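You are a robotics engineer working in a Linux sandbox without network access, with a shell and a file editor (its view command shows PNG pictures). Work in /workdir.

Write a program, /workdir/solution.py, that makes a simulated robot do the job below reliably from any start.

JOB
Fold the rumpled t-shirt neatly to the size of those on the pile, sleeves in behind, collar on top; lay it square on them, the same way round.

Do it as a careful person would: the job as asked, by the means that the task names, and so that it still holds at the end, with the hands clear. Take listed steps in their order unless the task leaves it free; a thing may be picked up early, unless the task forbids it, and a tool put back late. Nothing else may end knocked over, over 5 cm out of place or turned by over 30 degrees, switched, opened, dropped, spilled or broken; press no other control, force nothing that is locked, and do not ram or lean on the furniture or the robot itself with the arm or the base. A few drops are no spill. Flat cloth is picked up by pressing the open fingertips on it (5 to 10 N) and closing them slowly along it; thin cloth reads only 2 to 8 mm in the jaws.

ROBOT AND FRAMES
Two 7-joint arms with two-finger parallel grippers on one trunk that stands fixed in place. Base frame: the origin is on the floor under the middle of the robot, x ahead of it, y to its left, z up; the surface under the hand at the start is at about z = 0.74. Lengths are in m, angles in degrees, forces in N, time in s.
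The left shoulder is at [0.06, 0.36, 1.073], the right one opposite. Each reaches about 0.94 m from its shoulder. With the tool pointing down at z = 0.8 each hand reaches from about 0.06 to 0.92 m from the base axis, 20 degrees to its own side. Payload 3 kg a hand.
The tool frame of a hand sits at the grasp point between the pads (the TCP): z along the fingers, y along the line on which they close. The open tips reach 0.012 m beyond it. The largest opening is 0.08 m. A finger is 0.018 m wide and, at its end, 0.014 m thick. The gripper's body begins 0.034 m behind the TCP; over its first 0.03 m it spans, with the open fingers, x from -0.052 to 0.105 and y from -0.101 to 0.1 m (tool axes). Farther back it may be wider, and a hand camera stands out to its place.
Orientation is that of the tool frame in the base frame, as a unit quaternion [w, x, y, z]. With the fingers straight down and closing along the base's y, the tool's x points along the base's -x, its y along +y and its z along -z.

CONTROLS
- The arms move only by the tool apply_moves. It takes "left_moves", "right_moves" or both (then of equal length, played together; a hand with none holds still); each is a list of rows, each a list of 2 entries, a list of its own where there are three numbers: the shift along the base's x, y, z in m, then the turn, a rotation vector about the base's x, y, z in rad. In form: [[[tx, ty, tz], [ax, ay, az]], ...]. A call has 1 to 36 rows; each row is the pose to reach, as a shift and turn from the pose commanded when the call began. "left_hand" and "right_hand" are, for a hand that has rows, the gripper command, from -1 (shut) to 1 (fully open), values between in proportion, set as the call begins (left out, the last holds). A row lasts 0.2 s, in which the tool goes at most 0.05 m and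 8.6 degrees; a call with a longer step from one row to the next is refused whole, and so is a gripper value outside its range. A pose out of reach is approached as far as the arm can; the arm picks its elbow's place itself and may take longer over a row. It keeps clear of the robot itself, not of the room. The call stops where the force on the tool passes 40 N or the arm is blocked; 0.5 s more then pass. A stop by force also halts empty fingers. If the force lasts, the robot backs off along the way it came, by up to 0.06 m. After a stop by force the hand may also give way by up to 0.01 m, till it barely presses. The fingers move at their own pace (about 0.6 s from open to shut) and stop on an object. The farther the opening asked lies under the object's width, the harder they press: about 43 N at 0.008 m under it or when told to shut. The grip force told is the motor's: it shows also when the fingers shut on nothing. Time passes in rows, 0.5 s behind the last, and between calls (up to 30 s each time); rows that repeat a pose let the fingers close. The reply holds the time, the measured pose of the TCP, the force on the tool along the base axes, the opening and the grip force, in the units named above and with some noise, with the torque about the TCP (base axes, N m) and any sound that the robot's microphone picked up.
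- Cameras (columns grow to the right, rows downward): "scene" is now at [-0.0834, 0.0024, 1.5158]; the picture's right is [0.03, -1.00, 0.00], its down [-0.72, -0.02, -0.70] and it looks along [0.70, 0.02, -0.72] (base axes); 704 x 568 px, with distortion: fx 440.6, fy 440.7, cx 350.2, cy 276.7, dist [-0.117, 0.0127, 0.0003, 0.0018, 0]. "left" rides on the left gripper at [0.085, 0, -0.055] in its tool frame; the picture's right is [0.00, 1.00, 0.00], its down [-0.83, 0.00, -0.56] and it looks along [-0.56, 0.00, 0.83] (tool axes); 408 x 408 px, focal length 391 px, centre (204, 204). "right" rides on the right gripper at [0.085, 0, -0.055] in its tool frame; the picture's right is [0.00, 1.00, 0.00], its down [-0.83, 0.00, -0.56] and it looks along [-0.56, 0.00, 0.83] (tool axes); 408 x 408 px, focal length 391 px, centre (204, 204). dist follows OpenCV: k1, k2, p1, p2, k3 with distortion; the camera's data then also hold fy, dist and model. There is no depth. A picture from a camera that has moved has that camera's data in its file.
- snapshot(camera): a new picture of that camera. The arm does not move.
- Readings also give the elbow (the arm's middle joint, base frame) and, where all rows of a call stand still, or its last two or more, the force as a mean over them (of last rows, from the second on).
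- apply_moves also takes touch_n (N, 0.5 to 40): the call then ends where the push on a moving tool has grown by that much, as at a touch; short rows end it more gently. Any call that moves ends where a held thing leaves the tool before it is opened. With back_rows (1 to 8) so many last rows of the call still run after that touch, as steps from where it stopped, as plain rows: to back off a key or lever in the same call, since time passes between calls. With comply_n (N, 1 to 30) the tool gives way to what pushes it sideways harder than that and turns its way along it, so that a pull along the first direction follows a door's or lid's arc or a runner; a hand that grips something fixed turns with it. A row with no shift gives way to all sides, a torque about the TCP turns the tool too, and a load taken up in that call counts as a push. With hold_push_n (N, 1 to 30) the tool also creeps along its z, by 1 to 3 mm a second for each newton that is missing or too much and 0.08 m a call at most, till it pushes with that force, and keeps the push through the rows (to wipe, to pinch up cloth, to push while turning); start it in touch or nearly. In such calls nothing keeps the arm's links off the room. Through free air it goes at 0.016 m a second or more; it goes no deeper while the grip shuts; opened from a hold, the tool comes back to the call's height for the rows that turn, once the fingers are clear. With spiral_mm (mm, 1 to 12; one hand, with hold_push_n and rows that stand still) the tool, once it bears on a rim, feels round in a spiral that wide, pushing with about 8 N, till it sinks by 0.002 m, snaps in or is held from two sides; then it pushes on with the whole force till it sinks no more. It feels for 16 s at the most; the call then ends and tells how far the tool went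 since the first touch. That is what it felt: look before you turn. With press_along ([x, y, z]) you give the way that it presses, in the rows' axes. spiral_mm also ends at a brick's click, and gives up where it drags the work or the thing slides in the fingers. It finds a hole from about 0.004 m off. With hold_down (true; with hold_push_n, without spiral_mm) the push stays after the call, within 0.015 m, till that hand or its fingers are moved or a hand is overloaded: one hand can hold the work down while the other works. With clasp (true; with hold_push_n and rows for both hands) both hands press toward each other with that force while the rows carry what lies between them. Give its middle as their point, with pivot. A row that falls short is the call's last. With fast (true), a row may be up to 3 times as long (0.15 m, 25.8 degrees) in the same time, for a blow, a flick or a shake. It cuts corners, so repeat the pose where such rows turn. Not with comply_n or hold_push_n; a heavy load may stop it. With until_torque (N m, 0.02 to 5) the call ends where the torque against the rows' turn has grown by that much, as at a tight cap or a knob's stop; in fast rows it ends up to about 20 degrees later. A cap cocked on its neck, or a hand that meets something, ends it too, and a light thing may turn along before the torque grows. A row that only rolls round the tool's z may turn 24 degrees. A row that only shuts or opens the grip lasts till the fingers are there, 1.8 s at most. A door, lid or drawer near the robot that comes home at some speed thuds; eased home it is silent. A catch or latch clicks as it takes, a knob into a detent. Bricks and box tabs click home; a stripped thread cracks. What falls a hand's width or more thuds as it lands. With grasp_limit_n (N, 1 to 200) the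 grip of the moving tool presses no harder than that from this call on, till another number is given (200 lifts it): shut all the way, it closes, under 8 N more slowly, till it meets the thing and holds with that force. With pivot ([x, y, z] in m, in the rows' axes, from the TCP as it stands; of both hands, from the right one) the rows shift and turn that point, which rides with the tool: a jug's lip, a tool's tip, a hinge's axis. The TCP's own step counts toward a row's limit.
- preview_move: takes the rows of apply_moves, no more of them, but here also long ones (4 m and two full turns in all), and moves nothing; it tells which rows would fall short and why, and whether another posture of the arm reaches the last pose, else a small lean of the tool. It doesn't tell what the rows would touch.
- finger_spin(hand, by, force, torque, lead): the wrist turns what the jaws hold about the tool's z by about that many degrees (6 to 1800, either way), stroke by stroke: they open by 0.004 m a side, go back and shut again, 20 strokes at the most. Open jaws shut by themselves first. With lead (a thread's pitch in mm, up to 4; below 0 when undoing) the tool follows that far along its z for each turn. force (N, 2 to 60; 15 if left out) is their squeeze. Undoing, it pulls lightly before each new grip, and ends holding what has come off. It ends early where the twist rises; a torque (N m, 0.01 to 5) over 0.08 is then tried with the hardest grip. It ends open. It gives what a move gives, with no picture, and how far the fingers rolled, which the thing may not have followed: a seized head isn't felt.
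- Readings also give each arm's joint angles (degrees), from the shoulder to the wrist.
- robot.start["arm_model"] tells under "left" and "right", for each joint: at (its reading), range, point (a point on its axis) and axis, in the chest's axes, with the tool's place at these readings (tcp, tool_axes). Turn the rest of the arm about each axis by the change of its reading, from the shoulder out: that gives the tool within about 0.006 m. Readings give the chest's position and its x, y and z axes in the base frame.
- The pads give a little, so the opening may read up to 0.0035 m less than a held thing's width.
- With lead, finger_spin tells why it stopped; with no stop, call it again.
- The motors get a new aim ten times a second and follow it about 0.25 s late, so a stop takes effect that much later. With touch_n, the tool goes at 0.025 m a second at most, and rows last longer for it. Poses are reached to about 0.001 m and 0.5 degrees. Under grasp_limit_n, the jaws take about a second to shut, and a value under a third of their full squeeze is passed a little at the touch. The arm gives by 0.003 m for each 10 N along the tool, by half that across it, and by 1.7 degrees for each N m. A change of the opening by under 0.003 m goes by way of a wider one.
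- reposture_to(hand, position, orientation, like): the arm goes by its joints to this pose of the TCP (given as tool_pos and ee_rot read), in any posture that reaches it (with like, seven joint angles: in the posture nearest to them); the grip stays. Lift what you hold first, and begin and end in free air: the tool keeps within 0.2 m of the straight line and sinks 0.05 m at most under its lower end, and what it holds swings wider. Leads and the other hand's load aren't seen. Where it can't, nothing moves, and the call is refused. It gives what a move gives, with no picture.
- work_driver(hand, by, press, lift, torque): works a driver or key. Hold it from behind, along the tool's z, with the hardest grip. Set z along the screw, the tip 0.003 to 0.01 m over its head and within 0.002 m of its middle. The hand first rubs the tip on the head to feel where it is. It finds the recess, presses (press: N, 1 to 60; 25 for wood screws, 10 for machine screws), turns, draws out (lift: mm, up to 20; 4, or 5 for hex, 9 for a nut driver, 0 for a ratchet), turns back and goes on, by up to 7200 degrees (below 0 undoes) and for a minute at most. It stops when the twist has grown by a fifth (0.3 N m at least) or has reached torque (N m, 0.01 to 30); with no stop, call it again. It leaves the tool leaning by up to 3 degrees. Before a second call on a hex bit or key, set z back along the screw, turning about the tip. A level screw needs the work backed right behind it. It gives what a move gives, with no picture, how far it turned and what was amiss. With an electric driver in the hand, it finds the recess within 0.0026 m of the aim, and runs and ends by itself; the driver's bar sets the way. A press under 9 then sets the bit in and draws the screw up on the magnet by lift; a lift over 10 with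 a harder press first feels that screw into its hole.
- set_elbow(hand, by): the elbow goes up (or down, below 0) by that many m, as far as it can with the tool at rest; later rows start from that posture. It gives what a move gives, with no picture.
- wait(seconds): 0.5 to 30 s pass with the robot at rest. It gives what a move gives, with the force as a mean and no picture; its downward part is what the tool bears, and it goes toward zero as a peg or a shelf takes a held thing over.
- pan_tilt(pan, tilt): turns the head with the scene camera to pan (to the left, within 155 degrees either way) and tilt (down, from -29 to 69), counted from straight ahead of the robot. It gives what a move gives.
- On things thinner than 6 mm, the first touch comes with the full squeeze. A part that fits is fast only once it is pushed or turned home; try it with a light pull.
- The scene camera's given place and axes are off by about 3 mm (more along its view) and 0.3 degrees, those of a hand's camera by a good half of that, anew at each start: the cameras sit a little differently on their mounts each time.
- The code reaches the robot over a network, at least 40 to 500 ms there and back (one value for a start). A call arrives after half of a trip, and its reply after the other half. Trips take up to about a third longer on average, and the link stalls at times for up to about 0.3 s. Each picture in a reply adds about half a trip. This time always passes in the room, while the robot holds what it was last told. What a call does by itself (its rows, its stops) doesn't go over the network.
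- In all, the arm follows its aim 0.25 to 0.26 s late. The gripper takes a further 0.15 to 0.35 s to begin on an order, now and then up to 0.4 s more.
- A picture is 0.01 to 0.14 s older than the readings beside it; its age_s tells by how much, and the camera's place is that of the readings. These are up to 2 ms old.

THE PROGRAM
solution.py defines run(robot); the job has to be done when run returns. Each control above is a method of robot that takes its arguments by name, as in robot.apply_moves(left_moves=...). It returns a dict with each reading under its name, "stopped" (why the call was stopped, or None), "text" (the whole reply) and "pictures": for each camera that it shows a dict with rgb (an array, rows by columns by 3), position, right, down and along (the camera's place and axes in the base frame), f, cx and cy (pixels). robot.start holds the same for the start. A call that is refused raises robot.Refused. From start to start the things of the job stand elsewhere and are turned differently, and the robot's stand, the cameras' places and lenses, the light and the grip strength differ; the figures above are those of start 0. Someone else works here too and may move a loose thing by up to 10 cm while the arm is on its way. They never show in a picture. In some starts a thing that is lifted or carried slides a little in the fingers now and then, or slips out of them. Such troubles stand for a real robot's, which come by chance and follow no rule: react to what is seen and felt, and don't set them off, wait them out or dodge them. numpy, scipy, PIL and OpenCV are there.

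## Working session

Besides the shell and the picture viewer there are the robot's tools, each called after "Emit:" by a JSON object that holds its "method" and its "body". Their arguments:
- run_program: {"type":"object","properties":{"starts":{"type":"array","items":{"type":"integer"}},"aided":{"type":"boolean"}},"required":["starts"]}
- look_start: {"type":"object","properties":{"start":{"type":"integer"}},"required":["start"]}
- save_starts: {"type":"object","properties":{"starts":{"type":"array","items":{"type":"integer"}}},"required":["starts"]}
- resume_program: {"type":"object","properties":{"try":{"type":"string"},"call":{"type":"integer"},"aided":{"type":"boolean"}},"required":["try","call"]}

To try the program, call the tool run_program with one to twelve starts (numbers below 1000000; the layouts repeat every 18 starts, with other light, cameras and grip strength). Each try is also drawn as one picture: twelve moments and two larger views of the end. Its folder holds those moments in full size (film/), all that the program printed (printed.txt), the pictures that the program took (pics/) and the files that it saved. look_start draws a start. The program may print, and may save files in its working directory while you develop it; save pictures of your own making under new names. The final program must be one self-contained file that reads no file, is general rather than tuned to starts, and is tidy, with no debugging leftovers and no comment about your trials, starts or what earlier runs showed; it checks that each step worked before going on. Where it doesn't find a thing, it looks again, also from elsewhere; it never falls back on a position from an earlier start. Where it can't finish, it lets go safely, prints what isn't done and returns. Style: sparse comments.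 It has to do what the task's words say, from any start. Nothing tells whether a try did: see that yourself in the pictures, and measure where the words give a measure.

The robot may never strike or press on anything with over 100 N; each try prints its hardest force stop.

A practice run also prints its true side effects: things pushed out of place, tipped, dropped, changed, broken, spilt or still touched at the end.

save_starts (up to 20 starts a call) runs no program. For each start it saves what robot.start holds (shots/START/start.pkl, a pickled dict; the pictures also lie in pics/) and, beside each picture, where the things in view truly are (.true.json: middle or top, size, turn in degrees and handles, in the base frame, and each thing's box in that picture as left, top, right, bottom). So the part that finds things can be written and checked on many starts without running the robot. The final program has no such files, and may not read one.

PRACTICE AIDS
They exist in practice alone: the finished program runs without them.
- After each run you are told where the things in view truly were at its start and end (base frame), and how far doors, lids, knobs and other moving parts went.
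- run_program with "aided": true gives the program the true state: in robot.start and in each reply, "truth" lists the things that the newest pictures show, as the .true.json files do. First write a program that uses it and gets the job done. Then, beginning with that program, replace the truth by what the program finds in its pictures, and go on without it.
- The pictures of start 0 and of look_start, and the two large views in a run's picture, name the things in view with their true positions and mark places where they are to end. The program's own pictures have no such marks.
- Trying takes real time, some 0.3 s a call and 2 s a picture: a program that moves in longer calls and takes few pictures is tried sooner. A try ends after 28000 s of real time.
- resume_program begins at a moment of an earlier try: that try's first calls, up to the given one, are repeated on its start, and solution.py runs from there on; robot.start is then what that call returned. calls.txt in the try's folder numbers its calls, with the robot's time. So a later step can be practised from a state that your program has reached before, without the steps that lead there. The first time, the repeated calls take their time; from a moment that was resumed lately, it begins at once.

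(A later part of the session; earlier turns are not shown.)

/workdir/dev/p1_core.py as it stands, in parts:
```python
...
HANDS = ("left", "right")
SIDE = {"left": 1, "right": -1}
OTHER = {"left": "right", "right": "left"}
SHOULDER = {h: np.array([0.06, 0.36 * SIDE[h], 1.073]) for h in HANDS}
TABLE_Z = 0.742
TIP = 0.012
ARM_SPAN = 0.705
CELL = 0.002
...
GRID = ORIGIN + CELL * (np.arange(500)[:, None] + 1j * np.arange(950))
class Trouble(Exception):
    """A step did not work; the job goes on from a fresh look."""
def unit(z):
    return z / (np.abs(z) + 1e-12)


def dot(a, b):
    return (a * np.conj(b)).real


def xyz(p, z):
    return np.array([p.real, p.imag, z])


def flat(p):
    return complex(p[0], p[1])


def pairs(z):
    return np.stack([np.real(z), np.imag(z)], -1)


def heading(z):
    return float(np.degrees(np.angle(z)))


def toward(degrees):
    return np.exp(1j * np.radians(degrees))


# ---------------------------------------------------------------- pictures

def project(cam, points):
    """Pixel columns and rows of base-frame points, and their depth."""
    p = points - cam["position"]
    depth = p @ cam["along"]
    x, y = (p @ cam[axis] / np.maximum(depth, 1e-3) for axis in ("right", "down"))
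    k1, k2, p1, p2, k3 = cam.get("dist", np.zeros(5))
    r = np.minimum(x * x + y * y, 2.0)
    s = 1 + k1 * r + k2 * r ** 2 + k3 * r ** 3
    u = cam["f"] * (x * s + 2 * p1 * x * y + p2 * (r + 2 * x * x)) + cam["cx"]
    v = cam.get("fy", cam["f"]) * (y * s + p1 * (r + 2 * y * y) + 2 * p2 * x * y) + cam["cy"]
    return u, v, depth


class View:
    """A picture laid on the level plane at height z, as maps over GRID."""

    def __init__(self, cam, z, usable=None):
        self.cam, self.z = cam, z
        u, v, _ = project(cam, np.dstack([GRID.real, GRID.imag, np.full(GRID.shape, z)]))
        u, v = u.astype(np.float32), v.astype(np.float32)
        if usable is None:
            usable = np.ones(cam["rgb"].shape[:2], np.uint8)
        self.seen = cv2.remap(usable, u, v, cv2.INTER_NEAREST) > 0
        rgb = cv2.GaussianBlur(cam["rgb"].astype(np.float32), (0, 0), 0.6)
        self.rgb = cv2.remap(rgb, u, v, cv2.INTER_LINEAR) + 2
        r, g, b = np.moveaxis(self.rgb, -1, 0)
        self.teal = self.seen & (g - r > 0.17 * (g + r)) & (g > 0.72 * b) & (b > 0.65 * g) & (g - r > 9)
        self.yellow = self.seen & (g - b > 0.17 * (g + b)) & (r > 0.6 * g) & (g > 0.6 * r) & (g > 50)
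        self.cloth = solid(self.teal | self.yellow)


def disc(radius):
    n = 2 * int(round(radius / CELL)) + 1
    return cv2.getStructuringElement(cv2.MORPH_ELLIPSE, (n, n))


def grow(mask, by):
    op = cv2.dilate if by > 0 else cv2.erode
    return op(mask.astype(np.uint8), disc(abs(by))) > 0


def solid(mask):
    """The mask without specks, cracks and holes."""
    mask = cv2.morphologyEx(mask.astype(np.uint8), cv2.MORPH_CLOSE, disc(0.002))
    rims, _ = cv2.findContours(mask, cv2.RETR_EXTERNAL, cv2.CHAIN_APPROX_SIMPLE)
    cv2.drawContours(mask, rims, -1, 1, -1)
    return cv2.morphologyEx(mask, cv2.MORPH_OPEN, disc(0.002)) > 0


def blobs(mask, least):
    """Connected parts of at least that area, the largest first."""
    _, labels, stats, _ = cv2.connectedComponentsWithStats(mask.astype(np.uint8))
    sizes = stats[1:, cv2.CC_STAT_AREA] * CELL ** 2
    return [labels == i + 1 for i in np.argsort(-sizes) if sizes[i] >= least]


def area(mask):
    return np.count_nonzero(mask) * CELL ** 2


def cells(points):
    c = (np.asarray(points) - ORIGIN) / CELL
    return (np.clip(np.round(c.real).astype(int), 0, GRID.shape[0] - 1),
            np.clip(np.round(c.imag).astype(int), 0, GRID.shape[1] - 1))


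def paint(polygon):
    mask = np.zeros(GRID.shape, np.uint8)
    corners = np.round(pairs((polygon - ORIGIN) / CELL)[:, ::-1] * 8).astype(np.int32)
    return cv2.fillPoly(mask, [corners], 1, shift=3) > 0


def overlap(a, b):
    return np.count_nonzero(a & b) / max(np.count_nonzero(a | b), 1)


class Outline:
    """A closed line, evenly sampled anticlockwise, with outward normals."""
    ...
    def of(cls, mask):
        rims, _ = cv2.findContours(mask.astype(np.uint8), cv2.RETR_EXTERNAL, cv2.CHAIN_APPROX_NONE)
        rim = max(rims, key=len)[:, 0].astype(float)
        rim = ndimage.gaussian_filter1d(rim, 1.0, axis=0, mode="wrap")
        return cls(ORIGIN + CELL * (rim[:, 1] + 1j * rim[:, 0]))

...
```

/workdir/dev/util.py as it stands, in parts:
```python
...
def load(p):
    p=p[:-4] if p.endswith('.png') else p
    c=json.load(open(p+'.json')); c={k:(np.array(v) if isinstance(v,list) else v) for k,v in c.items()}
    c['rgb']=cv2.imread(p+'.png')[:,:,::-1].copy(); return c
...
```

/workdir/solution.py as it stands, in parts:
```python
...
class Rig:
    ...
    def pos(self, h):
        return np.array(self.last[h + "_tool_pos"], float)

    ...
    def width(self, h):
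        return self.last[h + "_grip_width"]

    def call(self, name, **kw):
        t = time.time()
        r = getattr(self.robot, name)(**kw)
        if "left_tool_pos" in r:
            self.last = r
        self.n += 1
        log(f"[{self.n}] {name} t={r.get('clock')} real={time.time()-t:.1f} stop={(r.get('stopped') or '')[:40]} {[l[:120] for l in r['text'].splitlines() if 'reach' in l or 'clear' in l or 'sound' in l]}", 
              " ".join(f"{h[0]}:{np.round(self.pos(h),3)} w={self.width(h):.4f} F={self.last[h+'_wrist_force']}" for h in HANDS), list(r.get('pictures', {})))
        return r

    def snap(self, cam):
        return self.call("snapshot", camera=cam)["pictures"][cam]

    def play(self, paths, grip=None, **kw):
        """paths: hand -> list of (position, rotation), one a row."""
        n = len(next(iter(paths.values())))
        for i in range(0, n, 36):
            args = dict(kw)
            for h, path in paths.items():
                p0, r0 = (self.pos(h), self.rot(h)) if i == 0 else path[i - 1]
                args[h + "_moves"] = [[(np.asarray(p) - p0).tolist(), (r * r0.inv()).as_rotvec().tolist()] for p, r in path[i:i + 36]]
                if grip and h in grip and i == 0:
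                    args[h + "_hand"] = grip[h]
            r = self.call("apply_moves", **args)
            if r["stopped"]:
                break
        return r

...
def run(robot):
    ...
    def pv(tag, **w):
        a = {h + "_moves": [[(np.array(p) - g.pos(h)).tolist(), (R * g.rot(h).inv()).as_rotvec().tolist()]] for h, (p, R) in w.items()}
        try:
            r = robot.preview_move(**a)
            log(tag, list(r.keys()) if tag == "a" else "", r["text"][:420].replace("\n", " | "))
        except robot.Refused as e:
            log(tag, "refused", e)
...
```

View /workdir/pics/a.png

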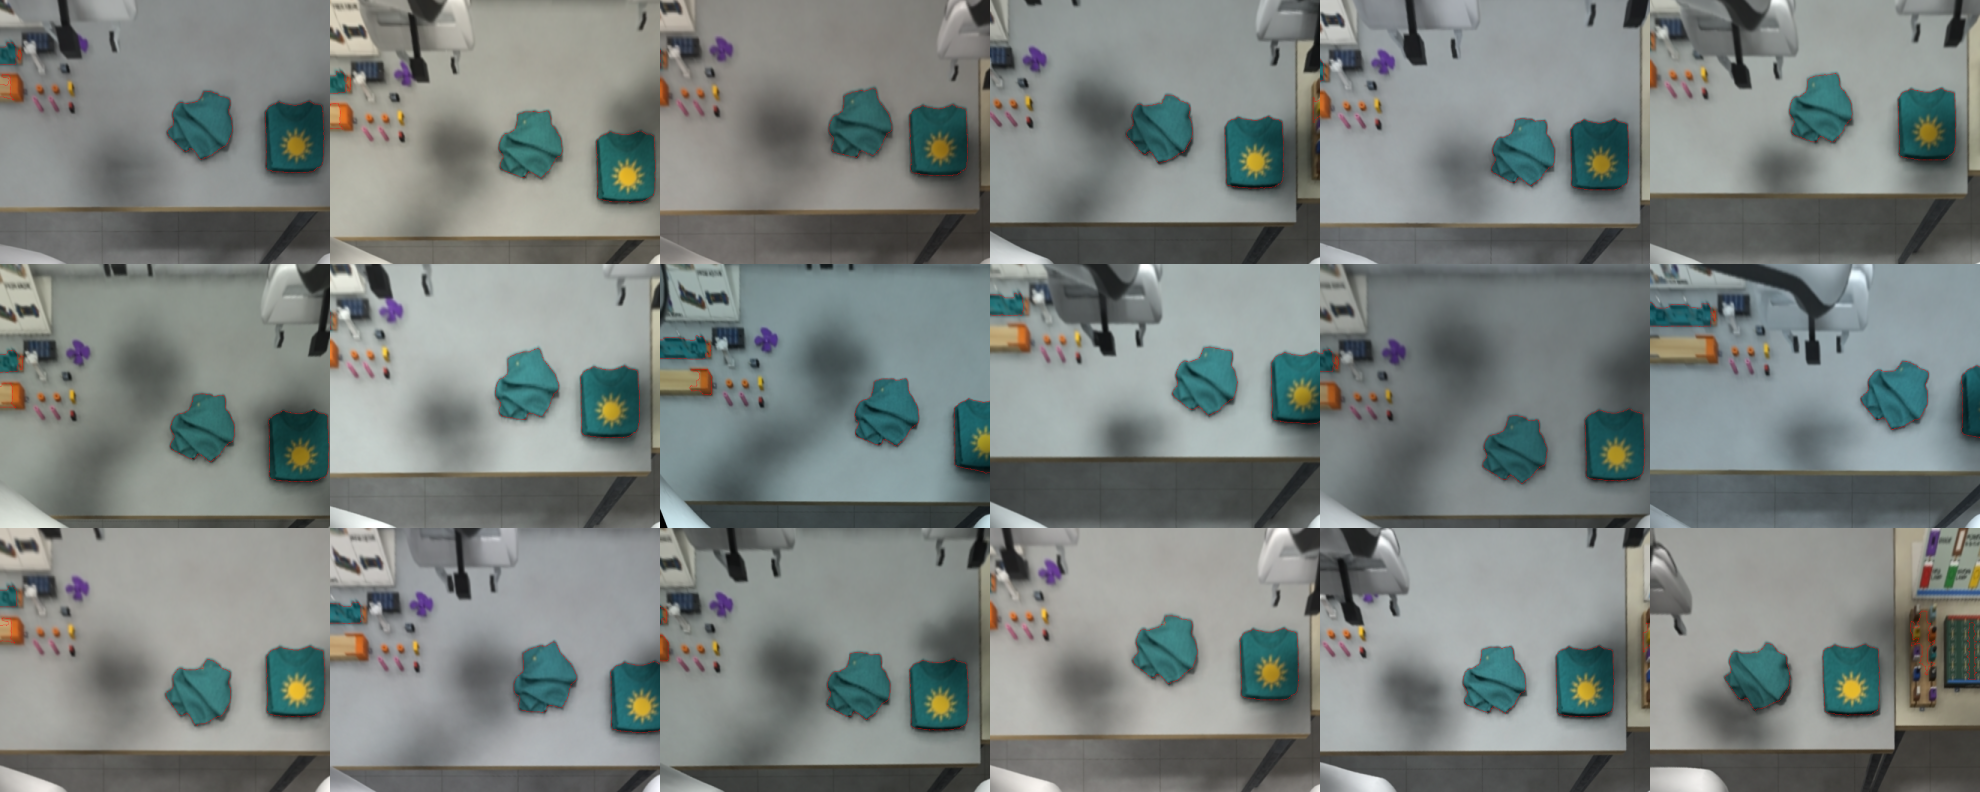

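```bash
cd /workdir; python3 - <<'EOF'
s=open('dev/p1_core.py').read()
a=s.index('class View:'); b=s.index('def disc(')
s=s[:a]+'''def grey_balance(rgb):
    """Channel gains that make the room's grey surfaces neutral."""
    p = rgb.reshape(-1, 3)[::7].astype(np.float32)
    top = p.max(1)
    p = p[(top > 60) & (top < 245) & (top - p.min(1) < 0.25 * top)]
    return 1 / np.median(p / p.mean(1, keepdims=True), 0) if len(p) > 500 else np.ones(3)


def colours(rgb):
    """Where the shirts' teal and their print's yellow show."""
    r, g, b = np.moveaxis(rgb + 2, -1, 0)
    teal = (g - r > 0.15 * (g + r)) & (np.abs(g - b) < 0.1 * (g + b)) & (g - r > 8)
    yellow = (g - b > 0.15 * (g + b)) & (r > 0.6 * g) & (g > 0.65 * r) & (g > 45)
    return teal, yellow


def sample(cam, points):
    """The picture's colours at a grid of points, and which of them it shows."""
    u, v, _ = project(cam, points)
    u, v = u.astype(np.float32), v.astype(np.float32)
    return cv2.remap(cam["rgb"], u, v, cv2.INTER_LINEAR), cv2.remap(cam["usable"], u, v, cv2.INTER_NEAREST) > 0


class View:
    """A picture laid on the level plane at height z, as maps over GRID."""

    def __init__(self, cam, z=TABLE_Z + 0.004):
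        self.cam = cam
        self.rgb, self.seen = sample(cam, np.dstack([GRID.real, GRID.imag, np.full(GRID.shape, z)]))
        teal, yellow = colours(self.rgb)
        self.teal = teal & self.seen
        self.print = yellow & self.seen & near_print(self.teal)
        self.cloth = solid(self.teal | self.print)


def near_print(teal):
    """Places close enough to plain cloth to be its print."""
    return grow(solid(grow(grow(teal, -0.004), 0.008)), 0.004) | (cv2.morphologyEx(
        grow(teal, -0.004).astype(np.uint8), cv2.MORPH_CLOSE, disc(0.05)) > 0)


'''+s[b:]
s=s.replace('''        self.print = yellow & self.seen & near_print(self.teal)
''','''        self.print = np.zeros_like(teal)
        for part in blobs(yellow & self.seen, 2e-5, most=0.012):
            if self.teal[grow(part, 0.004) & ~part].mean() > 0.4:
                self.print |= part
''')
a=s.index('def near_print'); b=s.index('def disc(')
s=s[:a]+s[b:]
a=s.index('        self.print = np.zeros_like'); b=s.index('        self.cloth = solid')
s=s[:a]+'''        self.print = set_in(yellow & self.seen, self.teal)
'''+s[b:]
s=s.replace('def disc(','''def set_in(spots, ground):
    """Those spots whose rim lies largely on the ground."""
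    count, labels = cv2.connectedComponents(spots.astype(np.uint8))
    rim = cv2.dilate(labels.astype(np.float32), np.ones((5, 5))).astype(int) * ~spots
    share = np.bincount(rim[ground], minlength=count) / np.maximum(np.bincount(rim.ravel(), minlength=count), 1)
    return spots & (share > 0.35)[labels]


def disc(''',1)
s+='''

# ---------------------------------------------------------------- the shirt's cut

# From the middle of the hem: real part toward the collar, imaginary part to one side.
CUT = {"hem": 0.155j, "armpit": 0.245 + 0.155j, "cuff": 0.225 + 0.185j, "sleeve": 0.30 + 0.233j,
       "shoulder": 0.39 + 0.15j, "neck": 0.44 + 0.06j}
NAPE = 0.425
PATTERN = np.array([*CUT.values(), NAPE, *np.conj(list(CUT.values()))[::-1]])
PATTERN_LINE = Outline(PATTERN)
PATTERN_TREE = cKDTree(np.hstack([pairs(PATTERN_LINE.points), 0.03 * pairs(PATTERN_LINE.normals)]))


class Layout:
    """The flat pattern set on the table so that it explains as much as it can of an outline."""

    def __init__(self, mask):
        self.mask, self.line = mask, Outline.of(mask)
        fits = [self.refine(*guess) for guess in self.guesses()]
        self.score, self.origin, self.axis = max(fits, key=lambda f: f[0])
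        self.match = overlap(mask, paint(self.place(PATTERN)))
        self.corners = self.line.corners()

    def place(self, z):
        return self.origin + self.axis * z

    def local(self, z):
        return (z - self.origin) / self.axis

    def guesses(self):
        p, n = self.line.points[::2], self.line.normals[::2]
        q, m = PATTERN_LINE.points[::2], PATTERN_LINE.normals[::2]
        centre, found = p.mean(), []
        for axis in toward(np.arange(0, 360, 6)):
            i, j = np.nonzero(dot(n[:, None], m * axis) > 0.98)
            votes = (p[i] - (q[j] - 0.22) * axis - centre) / 0.01
            hist = np.histogram2d(votes.real, votes.imag, 61, [[-30.5, 30.5]] * 2)[0]
            hist = ndimage.gaussian_filter(hist, 0.9)
            a, b = np.unravel_index(hist.argmax(), hist.shape)
            found.append((hist.max(), centre + 0.01 * complex(a - 30, b - 30) - 0.22 * axis, axis))
        return [f[1:] for f in sorted(found, key=lambda f: -f[0])[:24]]

    def refine(self, origin, axis):
        p, n = self.line.points[::2], self.line.normals[::2]
        for width in (0.025, 0.02, 0.015, 0.012, 0.01, 0.01):
            z = (p - origin) / axis
            gap, j = PATTERN_TREE.query(np.hstack([pairs(z), 0.03 * pairs(n / axis)]))
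            q, m = PATTERN_LINE.points[j], PATTERN_LINE.normals[j]
            w = np.exp(-0.5 * (gap / width) ** 2)
            rows = np.stack([m.real, m.imag, dot(1j * (q - 0.22), m)], 1)
            step = np.linalg.solve(rows.T @ (rows * w[:, None]) + np.diag([0.5, 0.5, 0.02]), rows.T @ (w * dot(z - q, m)))
            origin += axis * (complex(step[0], step[1]) - 0.22j * step[2])
            axis *= np.exp(1j * step[2])
        ring = pairs(PATTERN).astype(np.float32)
        beyond = np.array([cv2.pointPolygonTest(ring, (c.real, c.imag), True) for c in z]) < -0.02
        return 2 * Outline.STEP * (w.sum() - 0.5 * beyond.sum()), origin, axis

    def corner(self, name, side, within=0.025):
        """The outline's corner at that point of the pattern, if it shows."""
        z = CUT[name] if side > 0 else np.conj(CUT[name])
        i = int(np.argmin(np.abs(PATTERN - z)))
        inward = self.axis * unit(unit(PATTERN[i - 1] - z) + unit(PATTERN[(i + 1) % len(PATTERN)] - z))
        near = [c for c in self.corners if abs(c[0] - self.place(z)) < within and dot(c[1], inward) > 0.8]
        return min(near, key=lambda c: abs(c[0] - self.place(z)), default=None)
'''
open('dev/p1_core.py','w').write(s)
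EOF
cat > dev/p2_arms.py <<'EOF'


# ---------------------------------------------------------------- arms

DOWN = Rotation.from_quat([0, 1, 0, 0])
BODY = np.array([[x, y, z] for x in np.linspace(-0.052, 0.105, 9) for y in np.linspace(-0.101, 0.101, 11)
                 for z in (-0.034, -0.064, -0.1)])


class Pose:
    """A hand's place, the heading that its camera faces, and the fingers' lean from straight down (degrees)."""

    def __init__(self, p, z, yaw, lean=0j):
        self.p, self.z, self.yaw, self.lean = complex(p), float(z), float(yaw), complex(lean)

    def but(self, **changes):
        return Pose(**{**vars(self), **changes})

    def blend(self, other, s):
        return Pose(**{k: v + s * (getattr(other, k) - v) for k, v in vars(self).items()})

    @property
    def position(self):
        return xyz(self.p, self.z)

    @property
    def rotation(self):
        return tilt(self.lean) * Rotation.from_euler("z", self.yaw, degrees=True) * DOWN

    def body(self):
        return self.position + self.rotation.apply(BODY)


def tilt(lean):
    return Rotation.from_rotvec(xyz(-1j * lean, 0), degrees=True)


def wrist_yaw(hand, yaw):
    """The same heading, counted within the turn that this wrist can make."""
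    middle = -70 * SIDE[hand]
    return (yaw - middle + 180) % 360 - 180 + middle


def span(hand, pose):
    """How far the wrist has to be from the shoulder."""
    fingers = tilt(pose.lean).apply([0, 0, -1])
    v = pose.position - 0.207 * fingers - SHOULDER[hand]
    along = v @ fingers
    return float(np.hypot(along, np.linalg.norm(v - along * fingers) - 0.088))


def leaning(hand, pose, margin=0.015):
    """The pose with as much more lean away from the shoulder as the reach asks and the table allows."""
    away, best = unit(pose.p - flat(SHOULDER[hand])), pose
    for more in range(3, 66, 3):
        trial = pose.but(lean=pose.lean + more * away)
        if span(hand, best) <= ARM_SPAN - margin or trial.body()[:, 2].min() < TABLE_Z + 0.012:
            break
        best = trial
    return best


def hand_gap(a, b):
    return float(cKDTree(a.body()).query(b.body())[0].min())


class Arms:
    def __init__(self, robot):
        self.robot, self.now = robot, robot.start
        self.gains = {name: grey_balance(cam["rgb"]) for name, cam in robot.start["pictures"].items()}
        self.shut = set()

    def call(self, name, **args):
        try:
            reply = getattr(self.robot, name)(**args)
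        except self.robot.Refused as why:
            raise Trouble(f"{name} was refused: {why}")
        if "left_tool_pos" in reply:
            self.now = reply
        return reply

    def position(self, hand):
        return np.array(self.now[hand + "_tool_pos"], float)

    def rotation(self, hand):
        return Rotation.from_quat(np.roll(self.now[hand + "_ee_rot"], -1))

    def pose(self, hand):
        rotation, position = self.rotation(hand), self.position(hand)
        fingers = rotation.apply([0, 0, 1])
        lean = unit(flat(fingers)) * np.degrees(np.arccos(np.clip(-fingers[2], -1, 1)))
        yaw = heading(flat((tilt(lean).inv() * rotation).apply([-1, 0, 0])))
        return Pose(flat(position), position[2], wrist_yaw(hand, yaw), lean)

    def holds(self, hand):
        return hand in self.shut and self.now[hand + "_grip_width"] > 0.0005

    def push(self, hand):
        return self.now[hand + "_wrist_force"][2]

    def picture(self, name):
        cam = dict(self.call("snapshot", camera=name)["pictures"][name])
        cam["rgb"] = cv2.GaussianBlur((cam["rgb"] * self.gains.get(name, 1.0)).astype(np.float32), (0, 0), 0.6)
        usable = np.ones(cam["rgb"].shape[:2], np.uint8)
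        if name in HANDS:
            usable[int(0.72 * len(usable)):] = 0
        for hand in HANDS:
            if hand != name:
                self.blot_out(hand, cam, usable)
        cam["usable"] = usable
        return cam

    def blot_out(self, hand, cam, usable):
        """Mark where this arm may hide the table in a picture."""
        tcp, rotation = self.position(hand), self.rotation(hand)
        joints = [SHOULDER[hand] - [0, 0, 0.3], SHOULDER[hand], np.array(self.now[hand + "_elbow"]),
                  tcp + rotation.apply([0, 0, -0.21]), tcp + rotation.apply([0, 0, -0.13])]
        balls = [(a + s * (b - a), 0.085) for a, b in zip(joints, joints[1:]) for s in np.linspace(0, 1, 10)]
        balls += [(tcp + rotation.apply([0, y, -0.065]), 0.04) for y in np.linspace(-0.08, 0.08, 5)]
        balls += [(tcp + rotation.apply([0.085, 0, -0.055]), 0.025), (tcp + rotation.apply([0, 0, -0.015]), 0.022)]
        for centre, radius in balls:
            u, v, depth = project(cam, centre)
            if depth > 0.15 and depth > 0.6 * np.linalg.norm(centre - cam["position"]):
                cv2.circle(usable, (int(u), int(v)), int(cam["f"] * radius / depth), 0, -1)

    def rows(self, route, step):
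        """Short steps through a list of stops, each a pose for every hand that moves."""
        here, rows = {h: self.pose(h) for h in route[0]}, []
        for stop in route:
            count = max(max(np.linalg.norm(stop[h].position - here[h].position) / step,
                            np.hypot(stop[h].yaw - here[h].yaw, abs(stop[h].lean - here[h].lean)) / 7.8) for h in here)
            count = max(1, int(np.ceil(count)))
            rows += [{h: here[h].blend(stop[h], (k + 1) / count) for h in here} for k in range(count)]
            here = stop
        return rows

    def shifts(self, rows):
        return {h + "_moves": [[(row[h].position - self.position(h)).tolist(),
                                (row[h].rotation * self.rotation(h).inv()).as_rotvec().tolist()] for row in rows]
                for h in rows[0]}

    def grips(self, opening):
        for hand, width in opening.items():
            (self.shut.add if width == 0 else self.shut.discard)(hand)
        return {h + "_hand": width / 0.04 - 1 for h, width in opening.items()}

    def move(self, *route, step=0.045, opening=None, slack=0.015, **options):
        """Go through the stops; raise Trouble on a lost hold, a blow or a pose not reached."""
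        rows = self.rows(route, step)
        grips = self.grips(opening or {})
        held = [h for h in HANDS if self.holds(h)]
        for i in range(0, len(rows), 33):
            part = rows[i:i + 33]
            reply = self.call("apply_moves", **self.shifts(part), **grips, **options)
            if not all(self.holds(h) for h in held):
                raise Trouble("the cloth slipped out of a hand")
            if reply["stopped"] and "touch_n" in options:
                return False
            short = max(np.linalg.norm(pose.position - self.position(h)) for h, pose in part[-1].items())
            if short > slack:
                raise Trouble(f"a move ended {short:.3f} m short ({reply['stopped'] or 'out of reach'})")
        return True

    def can(self, *route):
        rows = self.rows(route, 0.1)
        rows = rows[::-1][::len(rows) // 36 + 1][::-1]
        return "fall short" not in self.call("preview_move", **self.shifts(rows))["text"]

    def stand(self, hands, rows, opening=None, **options):
        still = {h + "_moves": [[[0, 0, 0], [0, 0, 0]]] * rows for h in hands}
        self.call("apply_moves", **still, **self.grips(opening or {}), **options)
EOF
cat > dev/p3_job.py <<'EOF'


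# ---------------------------------------------------------------- the job

JAWS = 0.046
HANG_Z = TABLE_Z + 0.53


class Job:
    def __init__(self, robot):
        self.arms = Arms(robot)

    def find_room(self):
        """Find the pile, the table's front edge and the free strip beside the pile."""
        view = View(self.arms.picture("scene"))
        parts = blobs(view.cloth, 0.02)
        piles = [b for b in parts if 0.003 < area(b & view.print) < 0.01 and boxiness(b) > 0.85]
        if not piles:
            raise Trouble("the pile was not found")
        self.pile_mask = pile = max(piles, key=boxiness)
        self.pile = GRID[pile].mean()
        self.right_limit = GRID[pile].imag.max()
        r, g, b = np.moveaxis(view.rgb + 2, -1, 0)
        wood = view.seen & (r - b > 0.1 * (r + b)) & (r > g) & ~grow(view.cloth, 0.01) & (GRID.real < self.pile.real)
        strip = np.abs(GRID[0].imag - self.right_limit - 0.2) < 0.2
        share = wood[:, strip].mean(1)
        if share.max() < 0.3:
            raise Trouble("the table's edge was not found")
        self.edge = GRID[np.flatnonzero(share > 0.5 * share.max())[-1], 0].real
        vivid = view.seen & (np.ptp(view.rgb, axis=-1) > 0.35 * view.rgb.max(-1)) & (view.rgb.max(-1) > 40)
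        shirts = np.any([grow(b, 0.02) for b in parts], 0)
        clutter = grow(grow(vivid & ~shirts, -0.002), 0.01) & (np.abs(GRID.real - self.edge - 0.32) < 0.29)
        clutter &= GRID.imag > self.right_limit + 0.3
        self.clutter = clutter
        self.left_limit = GRID[clutter].imag.min(initial=self.right_limit + 0.8)
        self.middle = float(np.clip(0, self.right_limit + 0.28, max(self.left_limit - 0.28, self.right_limit + 0.28)))
        note("room", self.pile, self.edge, self.right_limit, self.left_limit, self.middle)

    def parked(self, hand):
        return leaning(hand, Pose(complex(self.edge + 0.23, self.middle + 0.26 * SIDE[hand]), 1.14, -90 * SIDE[hand]))

    def park(self, hands=HANDS):
        now = {h: self.arms.pose(h) for h in hands}
        raised = {h: leaning(h, p.but(z=max(p.z, TABLE_Z + 0.13), p=p.p + 0.02j * SIDE[h])) for h, p in now.items()}
        self.arms.move(raised, {h: self.parked(h) for h in hands}, opening=dict.fromkeys(hands, JAWS), slack=0.05)

    def survey(self, cameras=("scene", *HANDS)):
        """The shirt's footprint: what no camera shows as bare table."""
        views = [View(self.arms.picture(name)) for name in cameras]
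        cloth = np.any([v.cloth for v in views], 0)
        for name, v in zip(cameras, views):
            cloth &= ~v.seen | grow(v.cloth, 0.004 if name == "scene" else 0.002)
        on_table = (GRID.real > self.edge - 0.04) & (GRID.imag > self.pile.imag - 0.1) & ~grow(self.pile_mask, 0.008)
        parts = [b for b in blobs(cloth & on_table, 0.012) if area(b & self.clutter) < 0.3 * area(b)]
        if not parts:
            raise Trouble("the shirt was not found")
        self.shirt = parts[0]
        self.print = max((v.print & self.shirt for v in views), key=area)
        self.views = views
        return self.shirt

    def pinch_poses(self, hand, point, closing):
        """(cost, pose) for the ways in which this hand can set both fingertips on a point."""
        found = []
        for off, flip, lean in itertools.product(range(-75, 90, 15), (0, 180), (0, 7, 14, -10, -20, -30)):
            yaw = wrist_yaw(hand, heading(closing) + 90 + off + flip)
            pose = Pose(point, TABLE_Z + TIP, yaw, lean * toward(yaw))
            twist = abs(yaw - heading(point - flat(SHOULDER[hand])) + 45 * SIDE[hand])
            if twist < 150 and span(hand, pose.but(z=pose.z + 0.03)) < ARM_SPAN:
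                found.append((abs(off) / 30 + abs(lean) / 30 + max(0, twist - 60) / 90, pose))
        return sorted(found, key=lambda f: f[0])

    def plan_pinch(self, spots):
        """The best poses for {hand: (point, closing direction)}, with their cost; None if there are none."""
        choices = [self.pinch_poses(h, *spot)[:14] for h, spot in spots.items()]
        for choice in sorted(itertools.product(*choices), key=lambda c: sum(f[0] for f in c)):
            poses = [f[1] for f in choice]
            if len(poses) == 1 or hand_gap(*poses) > 0.035:
                return sum(f[0] for f in choice), dict(zip(spots, poses))
        return None

    def drift(self, hand, point):
        """How far the cloth round a point lies from where the survey had it."""
        view = View(self.arms.picture(hand))
        i, j = cells(point)
        window = view.seen & (np.abs(GRID - point) < 0.06)
        rows, cols = np.nonzero(window)
        shown, mapped = view.cloth[window], self.shirt | self.pile_mask
        misses = {complex(a, b): np.mean(shown != mapped[np.clip(rows - a, 0, len(GRID) - 1), cols - b])
                  for a in range(-10, 11) for b in range(-10, 11)}
        best = min(misses, key=lambda s: misses[s] + 0.0004 * abs(s) ** 2)
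        note("drift", hand, best * CELL, round(misses[best], 3), round(misses[0j], 3))
        if misses[best] > 0.2:
            raise Trouble("the cloth is not where it was seen")
        return best * CELL

    def pinch(self, poses):
        arms = self.arms
        above = {h: p.but(z=TABLE_Z + 0.11) for h, p in poses.items()}
        arms.move(above, opening=dict.fromkeys(poses, JAWS), slack=0.03)
        poses = {h: p.but(p=p.p + self.drift(h, p.p)) for h, p in poses.items()}
        arms.move({h: p.but(z=p.z + 0.04) for h, p in poses.items()}, {h: p.but(z=p.z + 0.013) for h, p in poses.items()}, step=0.035)
        for _ in range(3):
            arms.stand(poses, 5, hold_push_n=7)
            if all(arms.push(h) > 2.5 for h in poses):
                break
        arms.stand(poses, 5, dict.fromkeys(poses, 0), hold_push_n=7)
        if not all(arms.holds(h) for h in poses):
            raise Trouble("the fingers shut on nothing")

    def let_go(self, hands, sweep=0j):
        arms = self.arms
        arms.stand(hands, 2, dict.fromkeys(hands, JAWS))
        now = {h: arms.pose(h) for h in hands}
        arms.move({h: leaning(h, p.but(p=p.p + sweep, z=p.z + 0.04)) for h, p in now.items()}, step=0.025, slack=0.05)

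    def take_by_ends(self):
        """Hang the shirt from a corner, trail it out on the table and take the trailing tip as well."""
        arms = self.arms
        centre = GRID[self.shirt].mean()
        options = []
        for point, inward, turn in Outline.of(self.shirt).corners(30):
            for hand in HANDS:
                plan = point.real > self.edge + 0.01 and self.plan_pinch({hand: (point + 0.02 * inward, inward)})
                if plan:
                    options.append((plan[0] * 0.3 - min(turn, 90) / 45 - abs(point - centre) / 0.05 + (hand == "right"), plan[1]))
        if not options:
            raise Trouble("no corner of the shirt is in reach")
        poses = min(options, key=lambda o: o[0])[1]
        first, = poses
        second, side = OTHER[first], SIDE[first]
        arms.move({second: self.parked(second).but(p=complex(0.5, min(self.middle, 0) - 0.45 * side + 0.0))}, slack=0.05)
        self.pinch(poses)
        x, yaw = self.edge + 0.16, -90 * side
        y = self.middle - 0.26 * side if side > 0 else self.middle + 0.2
        start = arms.pose(first)
        route = [start.but(z=TABLE_Z + 0.2), Pose(complex(x, y), HANG_Z + 0.05, yaw), Pose(complex(x, y + 0.04 * side), HANG_Z - 0.08, yaw),
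                 Pose(complex(x, y + 0.52 * side), TABLE_Z + 0.12, yaw)]
        arms.move(*[{first: leaning(first, p)} for p in route], slack=0.04)
        arms.move({second: self.parked(second)}, slack=0.05)
        self.survey(("scene", second))
        hand = arms.pose(first).p
        line = Outline.of(self.shirt)
        point, inward, turn = max(line.corners(35), key=lambda c: abs(c[0] - hand) + 0.0005 * min(c[2], 90))
        draw(self, "tip", [point])
        plan = self.plan_pinch({second: (point + 0.02 * inward, 1j * (hand - point))})
        if not plan:
            raise Trouble("the trailing tip is out of reach")
        self.pinch(plan[1])

    def hang_and_lay(self, least=0.0):
        """Lift what both hands hold, pull it taut and draw it out on the table, away from the robot."""
        arms = self.arms
        now = {h: arms.pose(h) for h in HANDS}
        across = now["left"].p - now["right"].p
        centre, width = (now["left"].p + now["right"].p) / 2, abs(across) - 0.02
        near = complex(max(self.edge - 0.02, 0.36), self.middle)

        def level(centre, z, width, across=1j, lean=8):
            return {h: leaning(h, Pose(centre + SIDE[h] * across * width / 2, z, heading(across) - 90 - 90 * SIDE[h],
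                                       -lean * SIDE[h] * across)) for h in HANDS}

        raised = {h: leaning(h, p.but(p=p.p - 0.01 * SIDE[h] * unit(across), z=TABLE_Z + 0.14)) for h, p in now.items()}
        route = [raised] + [level(centre + s * (near + 0.06 - centre), TABLE_Z + 0.14 + s * 0.39, width,
                                  unit(across) * (1j / unit(across)) ** s) for s in (0.33, 0.67, 1)]
        arms.move(*route, level(near + 0.06, HANG_Z, max(width, least)), slack=0.04)
        arms.move(level(near + 0.06, HANG_Z, 0.56), step=0.008, touch_n=2.2, slack=0.05)
        width = abs(arms.pose("left").p - arms.pose("right").p) - 0.008
        depth = self.hanging_depth(near + 0.06, width)
        far = near + depth + 0.16
        while far.real > near.real + 0.25 and any(span(h, p) > ARM_SPAN for h, p in level(far + 0.02, TABLE_Z + 0.04, width, lean=0).items()):
            far -= 0.01
        far = complex(min(far.real, self.edge + depth + 0.12), far.imag)
        note("lay", round(width, 3), round(depth, 3), near, far)
        arms.move(level(near, HANG_Z, width), level(near, TABLE_Z + max(depth - 0.05, 0.22), width),
                  level(far - 0.07, TABLE_Z + 0.08, width, lean=0), level(far, TABLE_Z + 0.04, width, lean=0), step=0.04, slack=0.04)
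        self.let_go(HANDS, 0.02)

    def hanging_depth(self, centre, width):
        ys, zs = np.meshgrid(centre.imag + np.arange(-0.2, 0.2, CELL), np.arange(HANG_Z, TABLE_Z, -CELL))
        rgb, seen = sample(self.arms.picture("scene"), np.dstack([np.full_like(ys, centre.real), ys, zs]))
        teal, yellow = colours(rgb)
        parts = blobs(teal & seen, 0.01)
        note("hang print", area(set_in(yellow, teal)))
        return CELL * np.flatnonzero(parts[0].any(1))[-1] if parts else 0.42

    def take_pair(self, layout):
        """Pinch two corners that share an edge of the pattern, if such show."""
        options = []
        for rank, ends in ((0, [("hem", 1), ("hem", -1)]), (2, [("hem", 1), ("sleeve", 1)]), (2, [("hem", -1), ("sleeve", -1)])):
            corners = [layout.corner(*end) for end in ends]
            if None in corners or min(c[0].real for c in corners) < self.edge + 0.005:
                continue
            points = [c[0] + 0.02 * c[1] for c in corners]
            for left, right in (points, points[::-1]):
                closing = 1j * unit(left - right)
                plan = (left - right).imag > -0.03 and self.plan_pinch({"left": (left, closing), "right": (right, closing)})
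                if plan:
                    options.append((rank + plan[0] + 2 * abs(unit(left - right).real), plan[1], ends))
        for _, poses, ends in sorted(options, key=lambda o: o[0]):
            if self.arms.can({h: p.but(z=TABLE_Z + 0.11) for h, p in poses.items()}, poses):
                note("pair", ends)
                self.pinch(poses)
                return True
        return False

    def spread(self):
        for round_ in range(4):
            try:
                self.park()
                layout = Layout(self.survey())
                note("layout", round(layout.score, 3), round(layout.match, 3), round(area(self.shirt), 4), round(area(self.print), 4))
                draw(self, "survey", [c[0] for c in layout.corners], layout)
                if round_ == 3:
                    return
                if not (layout.score > 0.5 and self.take_pair(layout)):
                    self.take_by_ends()
                self.hang_and_lay()
            except Trouble as why:
                note("TROUBLE", why)
                return


def boxiness(mask):
    (_, _), (a, b), _ = cv2.minAreaRect(np.argwhere(mask).astype(np.float32))
    return np.count_nonzero(mask) / max(a * b, 1)


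def run(robot):
    job = Job(robot)
    job.find_room()
    job.spread()
EOF
cat > dev/p9_debug.py <<'EOF'


# ---- development only
import time as _time
_count = [0, 0]


def note(*a):
    with open("log.txt", "a") as f:
        print(*[np.round(x, 3) if isinstance(x, (complex, float)) else x for x in a], file=f)


def draw(job, tag, points=(), layout=None, lines=()):
    _count[1] += 1
    rgb = job.views[0].rgb.copy()
    im = (255 * (rgb[:, :, ::-1].clip(0, 255) / 255) ** 0.75).astype(np.uint8).copy()
    im[cells(Outline.of(job.shirt).points)] = (0, 0, 255)
    if layout is not None:
        im[cells(layout.place(PATTERN_LINE.points))] = (255, 255, 255)
    for l in lines:
        im[cells(Outline(np.array(l)).points)] = (255, 0, 0)
    for p in points:
        i, j = cells(p)
        cv2.circle(im, (int(j), int(i)), 3, (255, 0, 255), 1)
    i, j = cells(complex(job.edge, job.middle))
    im = im[max(i - 40, 0):i + 300, max(j - 270, 0):j + 200][::-1, ::-1]
    cv2.imwrite(f"d{_count[1]:02d}_{tag}.png", im)
    np.savez_compressed(f"d{_count[1]:02d}_{tag}.npz", shirt=job.shirt, print=job.print, edge=job.edge, middle=job.middle)
    note("draw", _count[1], tag, "after call", _count[0])


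_plain = Arms.call


def _logged(self, name, **args):
    t = _time.time()
    r = _plain(self, name, **args)
    _count[0] += 1
    if name != "snapshot":
        extra = [l[:200] for l in r["text"].splitlines() if "short" in l or "sound" in l]
        note(f"[{_count[0]}] {name[:5]} t={r.get('clock')} real={_time.time() - t:.0f} {(r.get('stopped') or '')[:70]} {extra or ''}",
             *[f"{h[0]}:{np.round(self.position(h), 3).tolist()} w={self.now[h + '_grip_width'] * 1000:.1f} F={self.now[h + '_wrist_force']} e={np.round(self.now[h + '_elbow'], 2).tolist()}" for h in HANDS])
    return r


Arms.call = _logged
EOF
cat > dev/build.sh <<'EOF'
#!/bin/bash
cd /workdir; cat dev/p1_core.py dev/p2_arms.py dev/p3_job.py dev/p9_debug.py "$@" > solution.py; python3 -m py_compile solution.py
EOF
chmod +x dev/build.sh; dev/build.sh; cat > /tmp/t.py <<'EOF'
import sys,pickle,time,json,os; sys.path.insert(0,'/workdir'); os.chdir('/tmp')
import solution as S
from solution import *
S.note=lambda *a: print(*[np.round(x,3) if isinstance(x,(complex,float)) else x for x in a])
class R:
    Refused=KeyError
    def __init__(s,st): s.start=st
    def snapshot(s,camera): return {'pictures':s.start['pictures'],'text':''}
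for i in range(18):
    s=pickle.load(open(f'/workdir/shots/{i}/start.pkl','rb'))
    j=Job(R(s)); t=time.time(); j.find_room(); m=j.survey(); t1=time.time(); l=Layout(m); t2=time.time(); p=j.plan_pinch({'left':(0.6+0.1j,1),'right':(0.6-0.1j,1)}); 
    print(i,round(t1-t,2),round(t2-t1,2),round(time.time()-t2,2),round(l.score,2),round(area(m),4))
EOF
python3 /tmp/t.py | paste - -
```

```text
room (0.63-0.333j) 0.398 -0.234 0.394 0.046	0 0.82 0.16 0.04 0.18 0.0317
room (0.531-0.337j) 0.298 -0.238 0.372 0.042	1 0.81 0.16 0.03 0.22 0.0326
room (0.619-0.28j) 0.388 -0.182 0.4 0.098	2 0.95 0.15 0.03 0.19 0.0323
room (0.578-0.232j) 0.344 -0.134 0.454 0.146	3 0.79 0.16 0.03 0.21 0.0312
room (0.57-0.283j) 0.342 -0.186 0.394 0.094	4 0.87 0.17 0.03 0.21 0.0322
room (0.672-0.274j) 0.44 -0.178 0.45 0.102	5 0.74 0.13 0.02 0.25 0.0335
room (0.48-0.347j) 0.248 -0.246 0.344 0.034	6 0.75 0.13 0.03 0.17 0.0314
room (0.626-0.284j) 0.392 -0.186 0.4 0.094	7 0.74 0.14 0.02 0.19 0.0322
room (0.519-0.431j) 0.292 -0.332 0.25 -0.03	8 0.76 0.13 0.02 0.17 0.0329
room (0.674-0.386j) 0.442 -0.288 0.338 0.0	9 0.82 0.16 0.03 0.2 0.0329
room (0.483-0.333j) 0.25 -0.234 0.358 0.046	10 0.77 0.12 0.02 0.21 0.0341
room (0.628-0.49j) 0.396 -0.39 0.244 -0.036	11 0.74 0.16 0.03 0.19 0.0317
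room (0.574-0.336j) 0.344 -0.238 0.348 0.042	12 0.77 0.15 0.03 0.22 0.0316
room (0.523-0.385j) 0.292 -0.286 0.3 0.0	13 0.77 0.12 0.02 0.2 0.0333
room (0.531-0.281j) 0.296 -0.182 0.4 0.098	14 0.75 0.15 0.03 0.22 0.0322
room (0.632-0.282j) 0.398 -0.184 0.404 0.096	15 0.76 0.14 0.02 0.21 0.0311
room (0.575-0.234j) 0.342 -0.136 0.49 0.144	16 0.77 0.14 0.03 0.22 0.0325
room (0.58-0.022j) 0.348 0.074 0.712 0.354	17 0.82 0.12 0.02 0.19 0.0316
```

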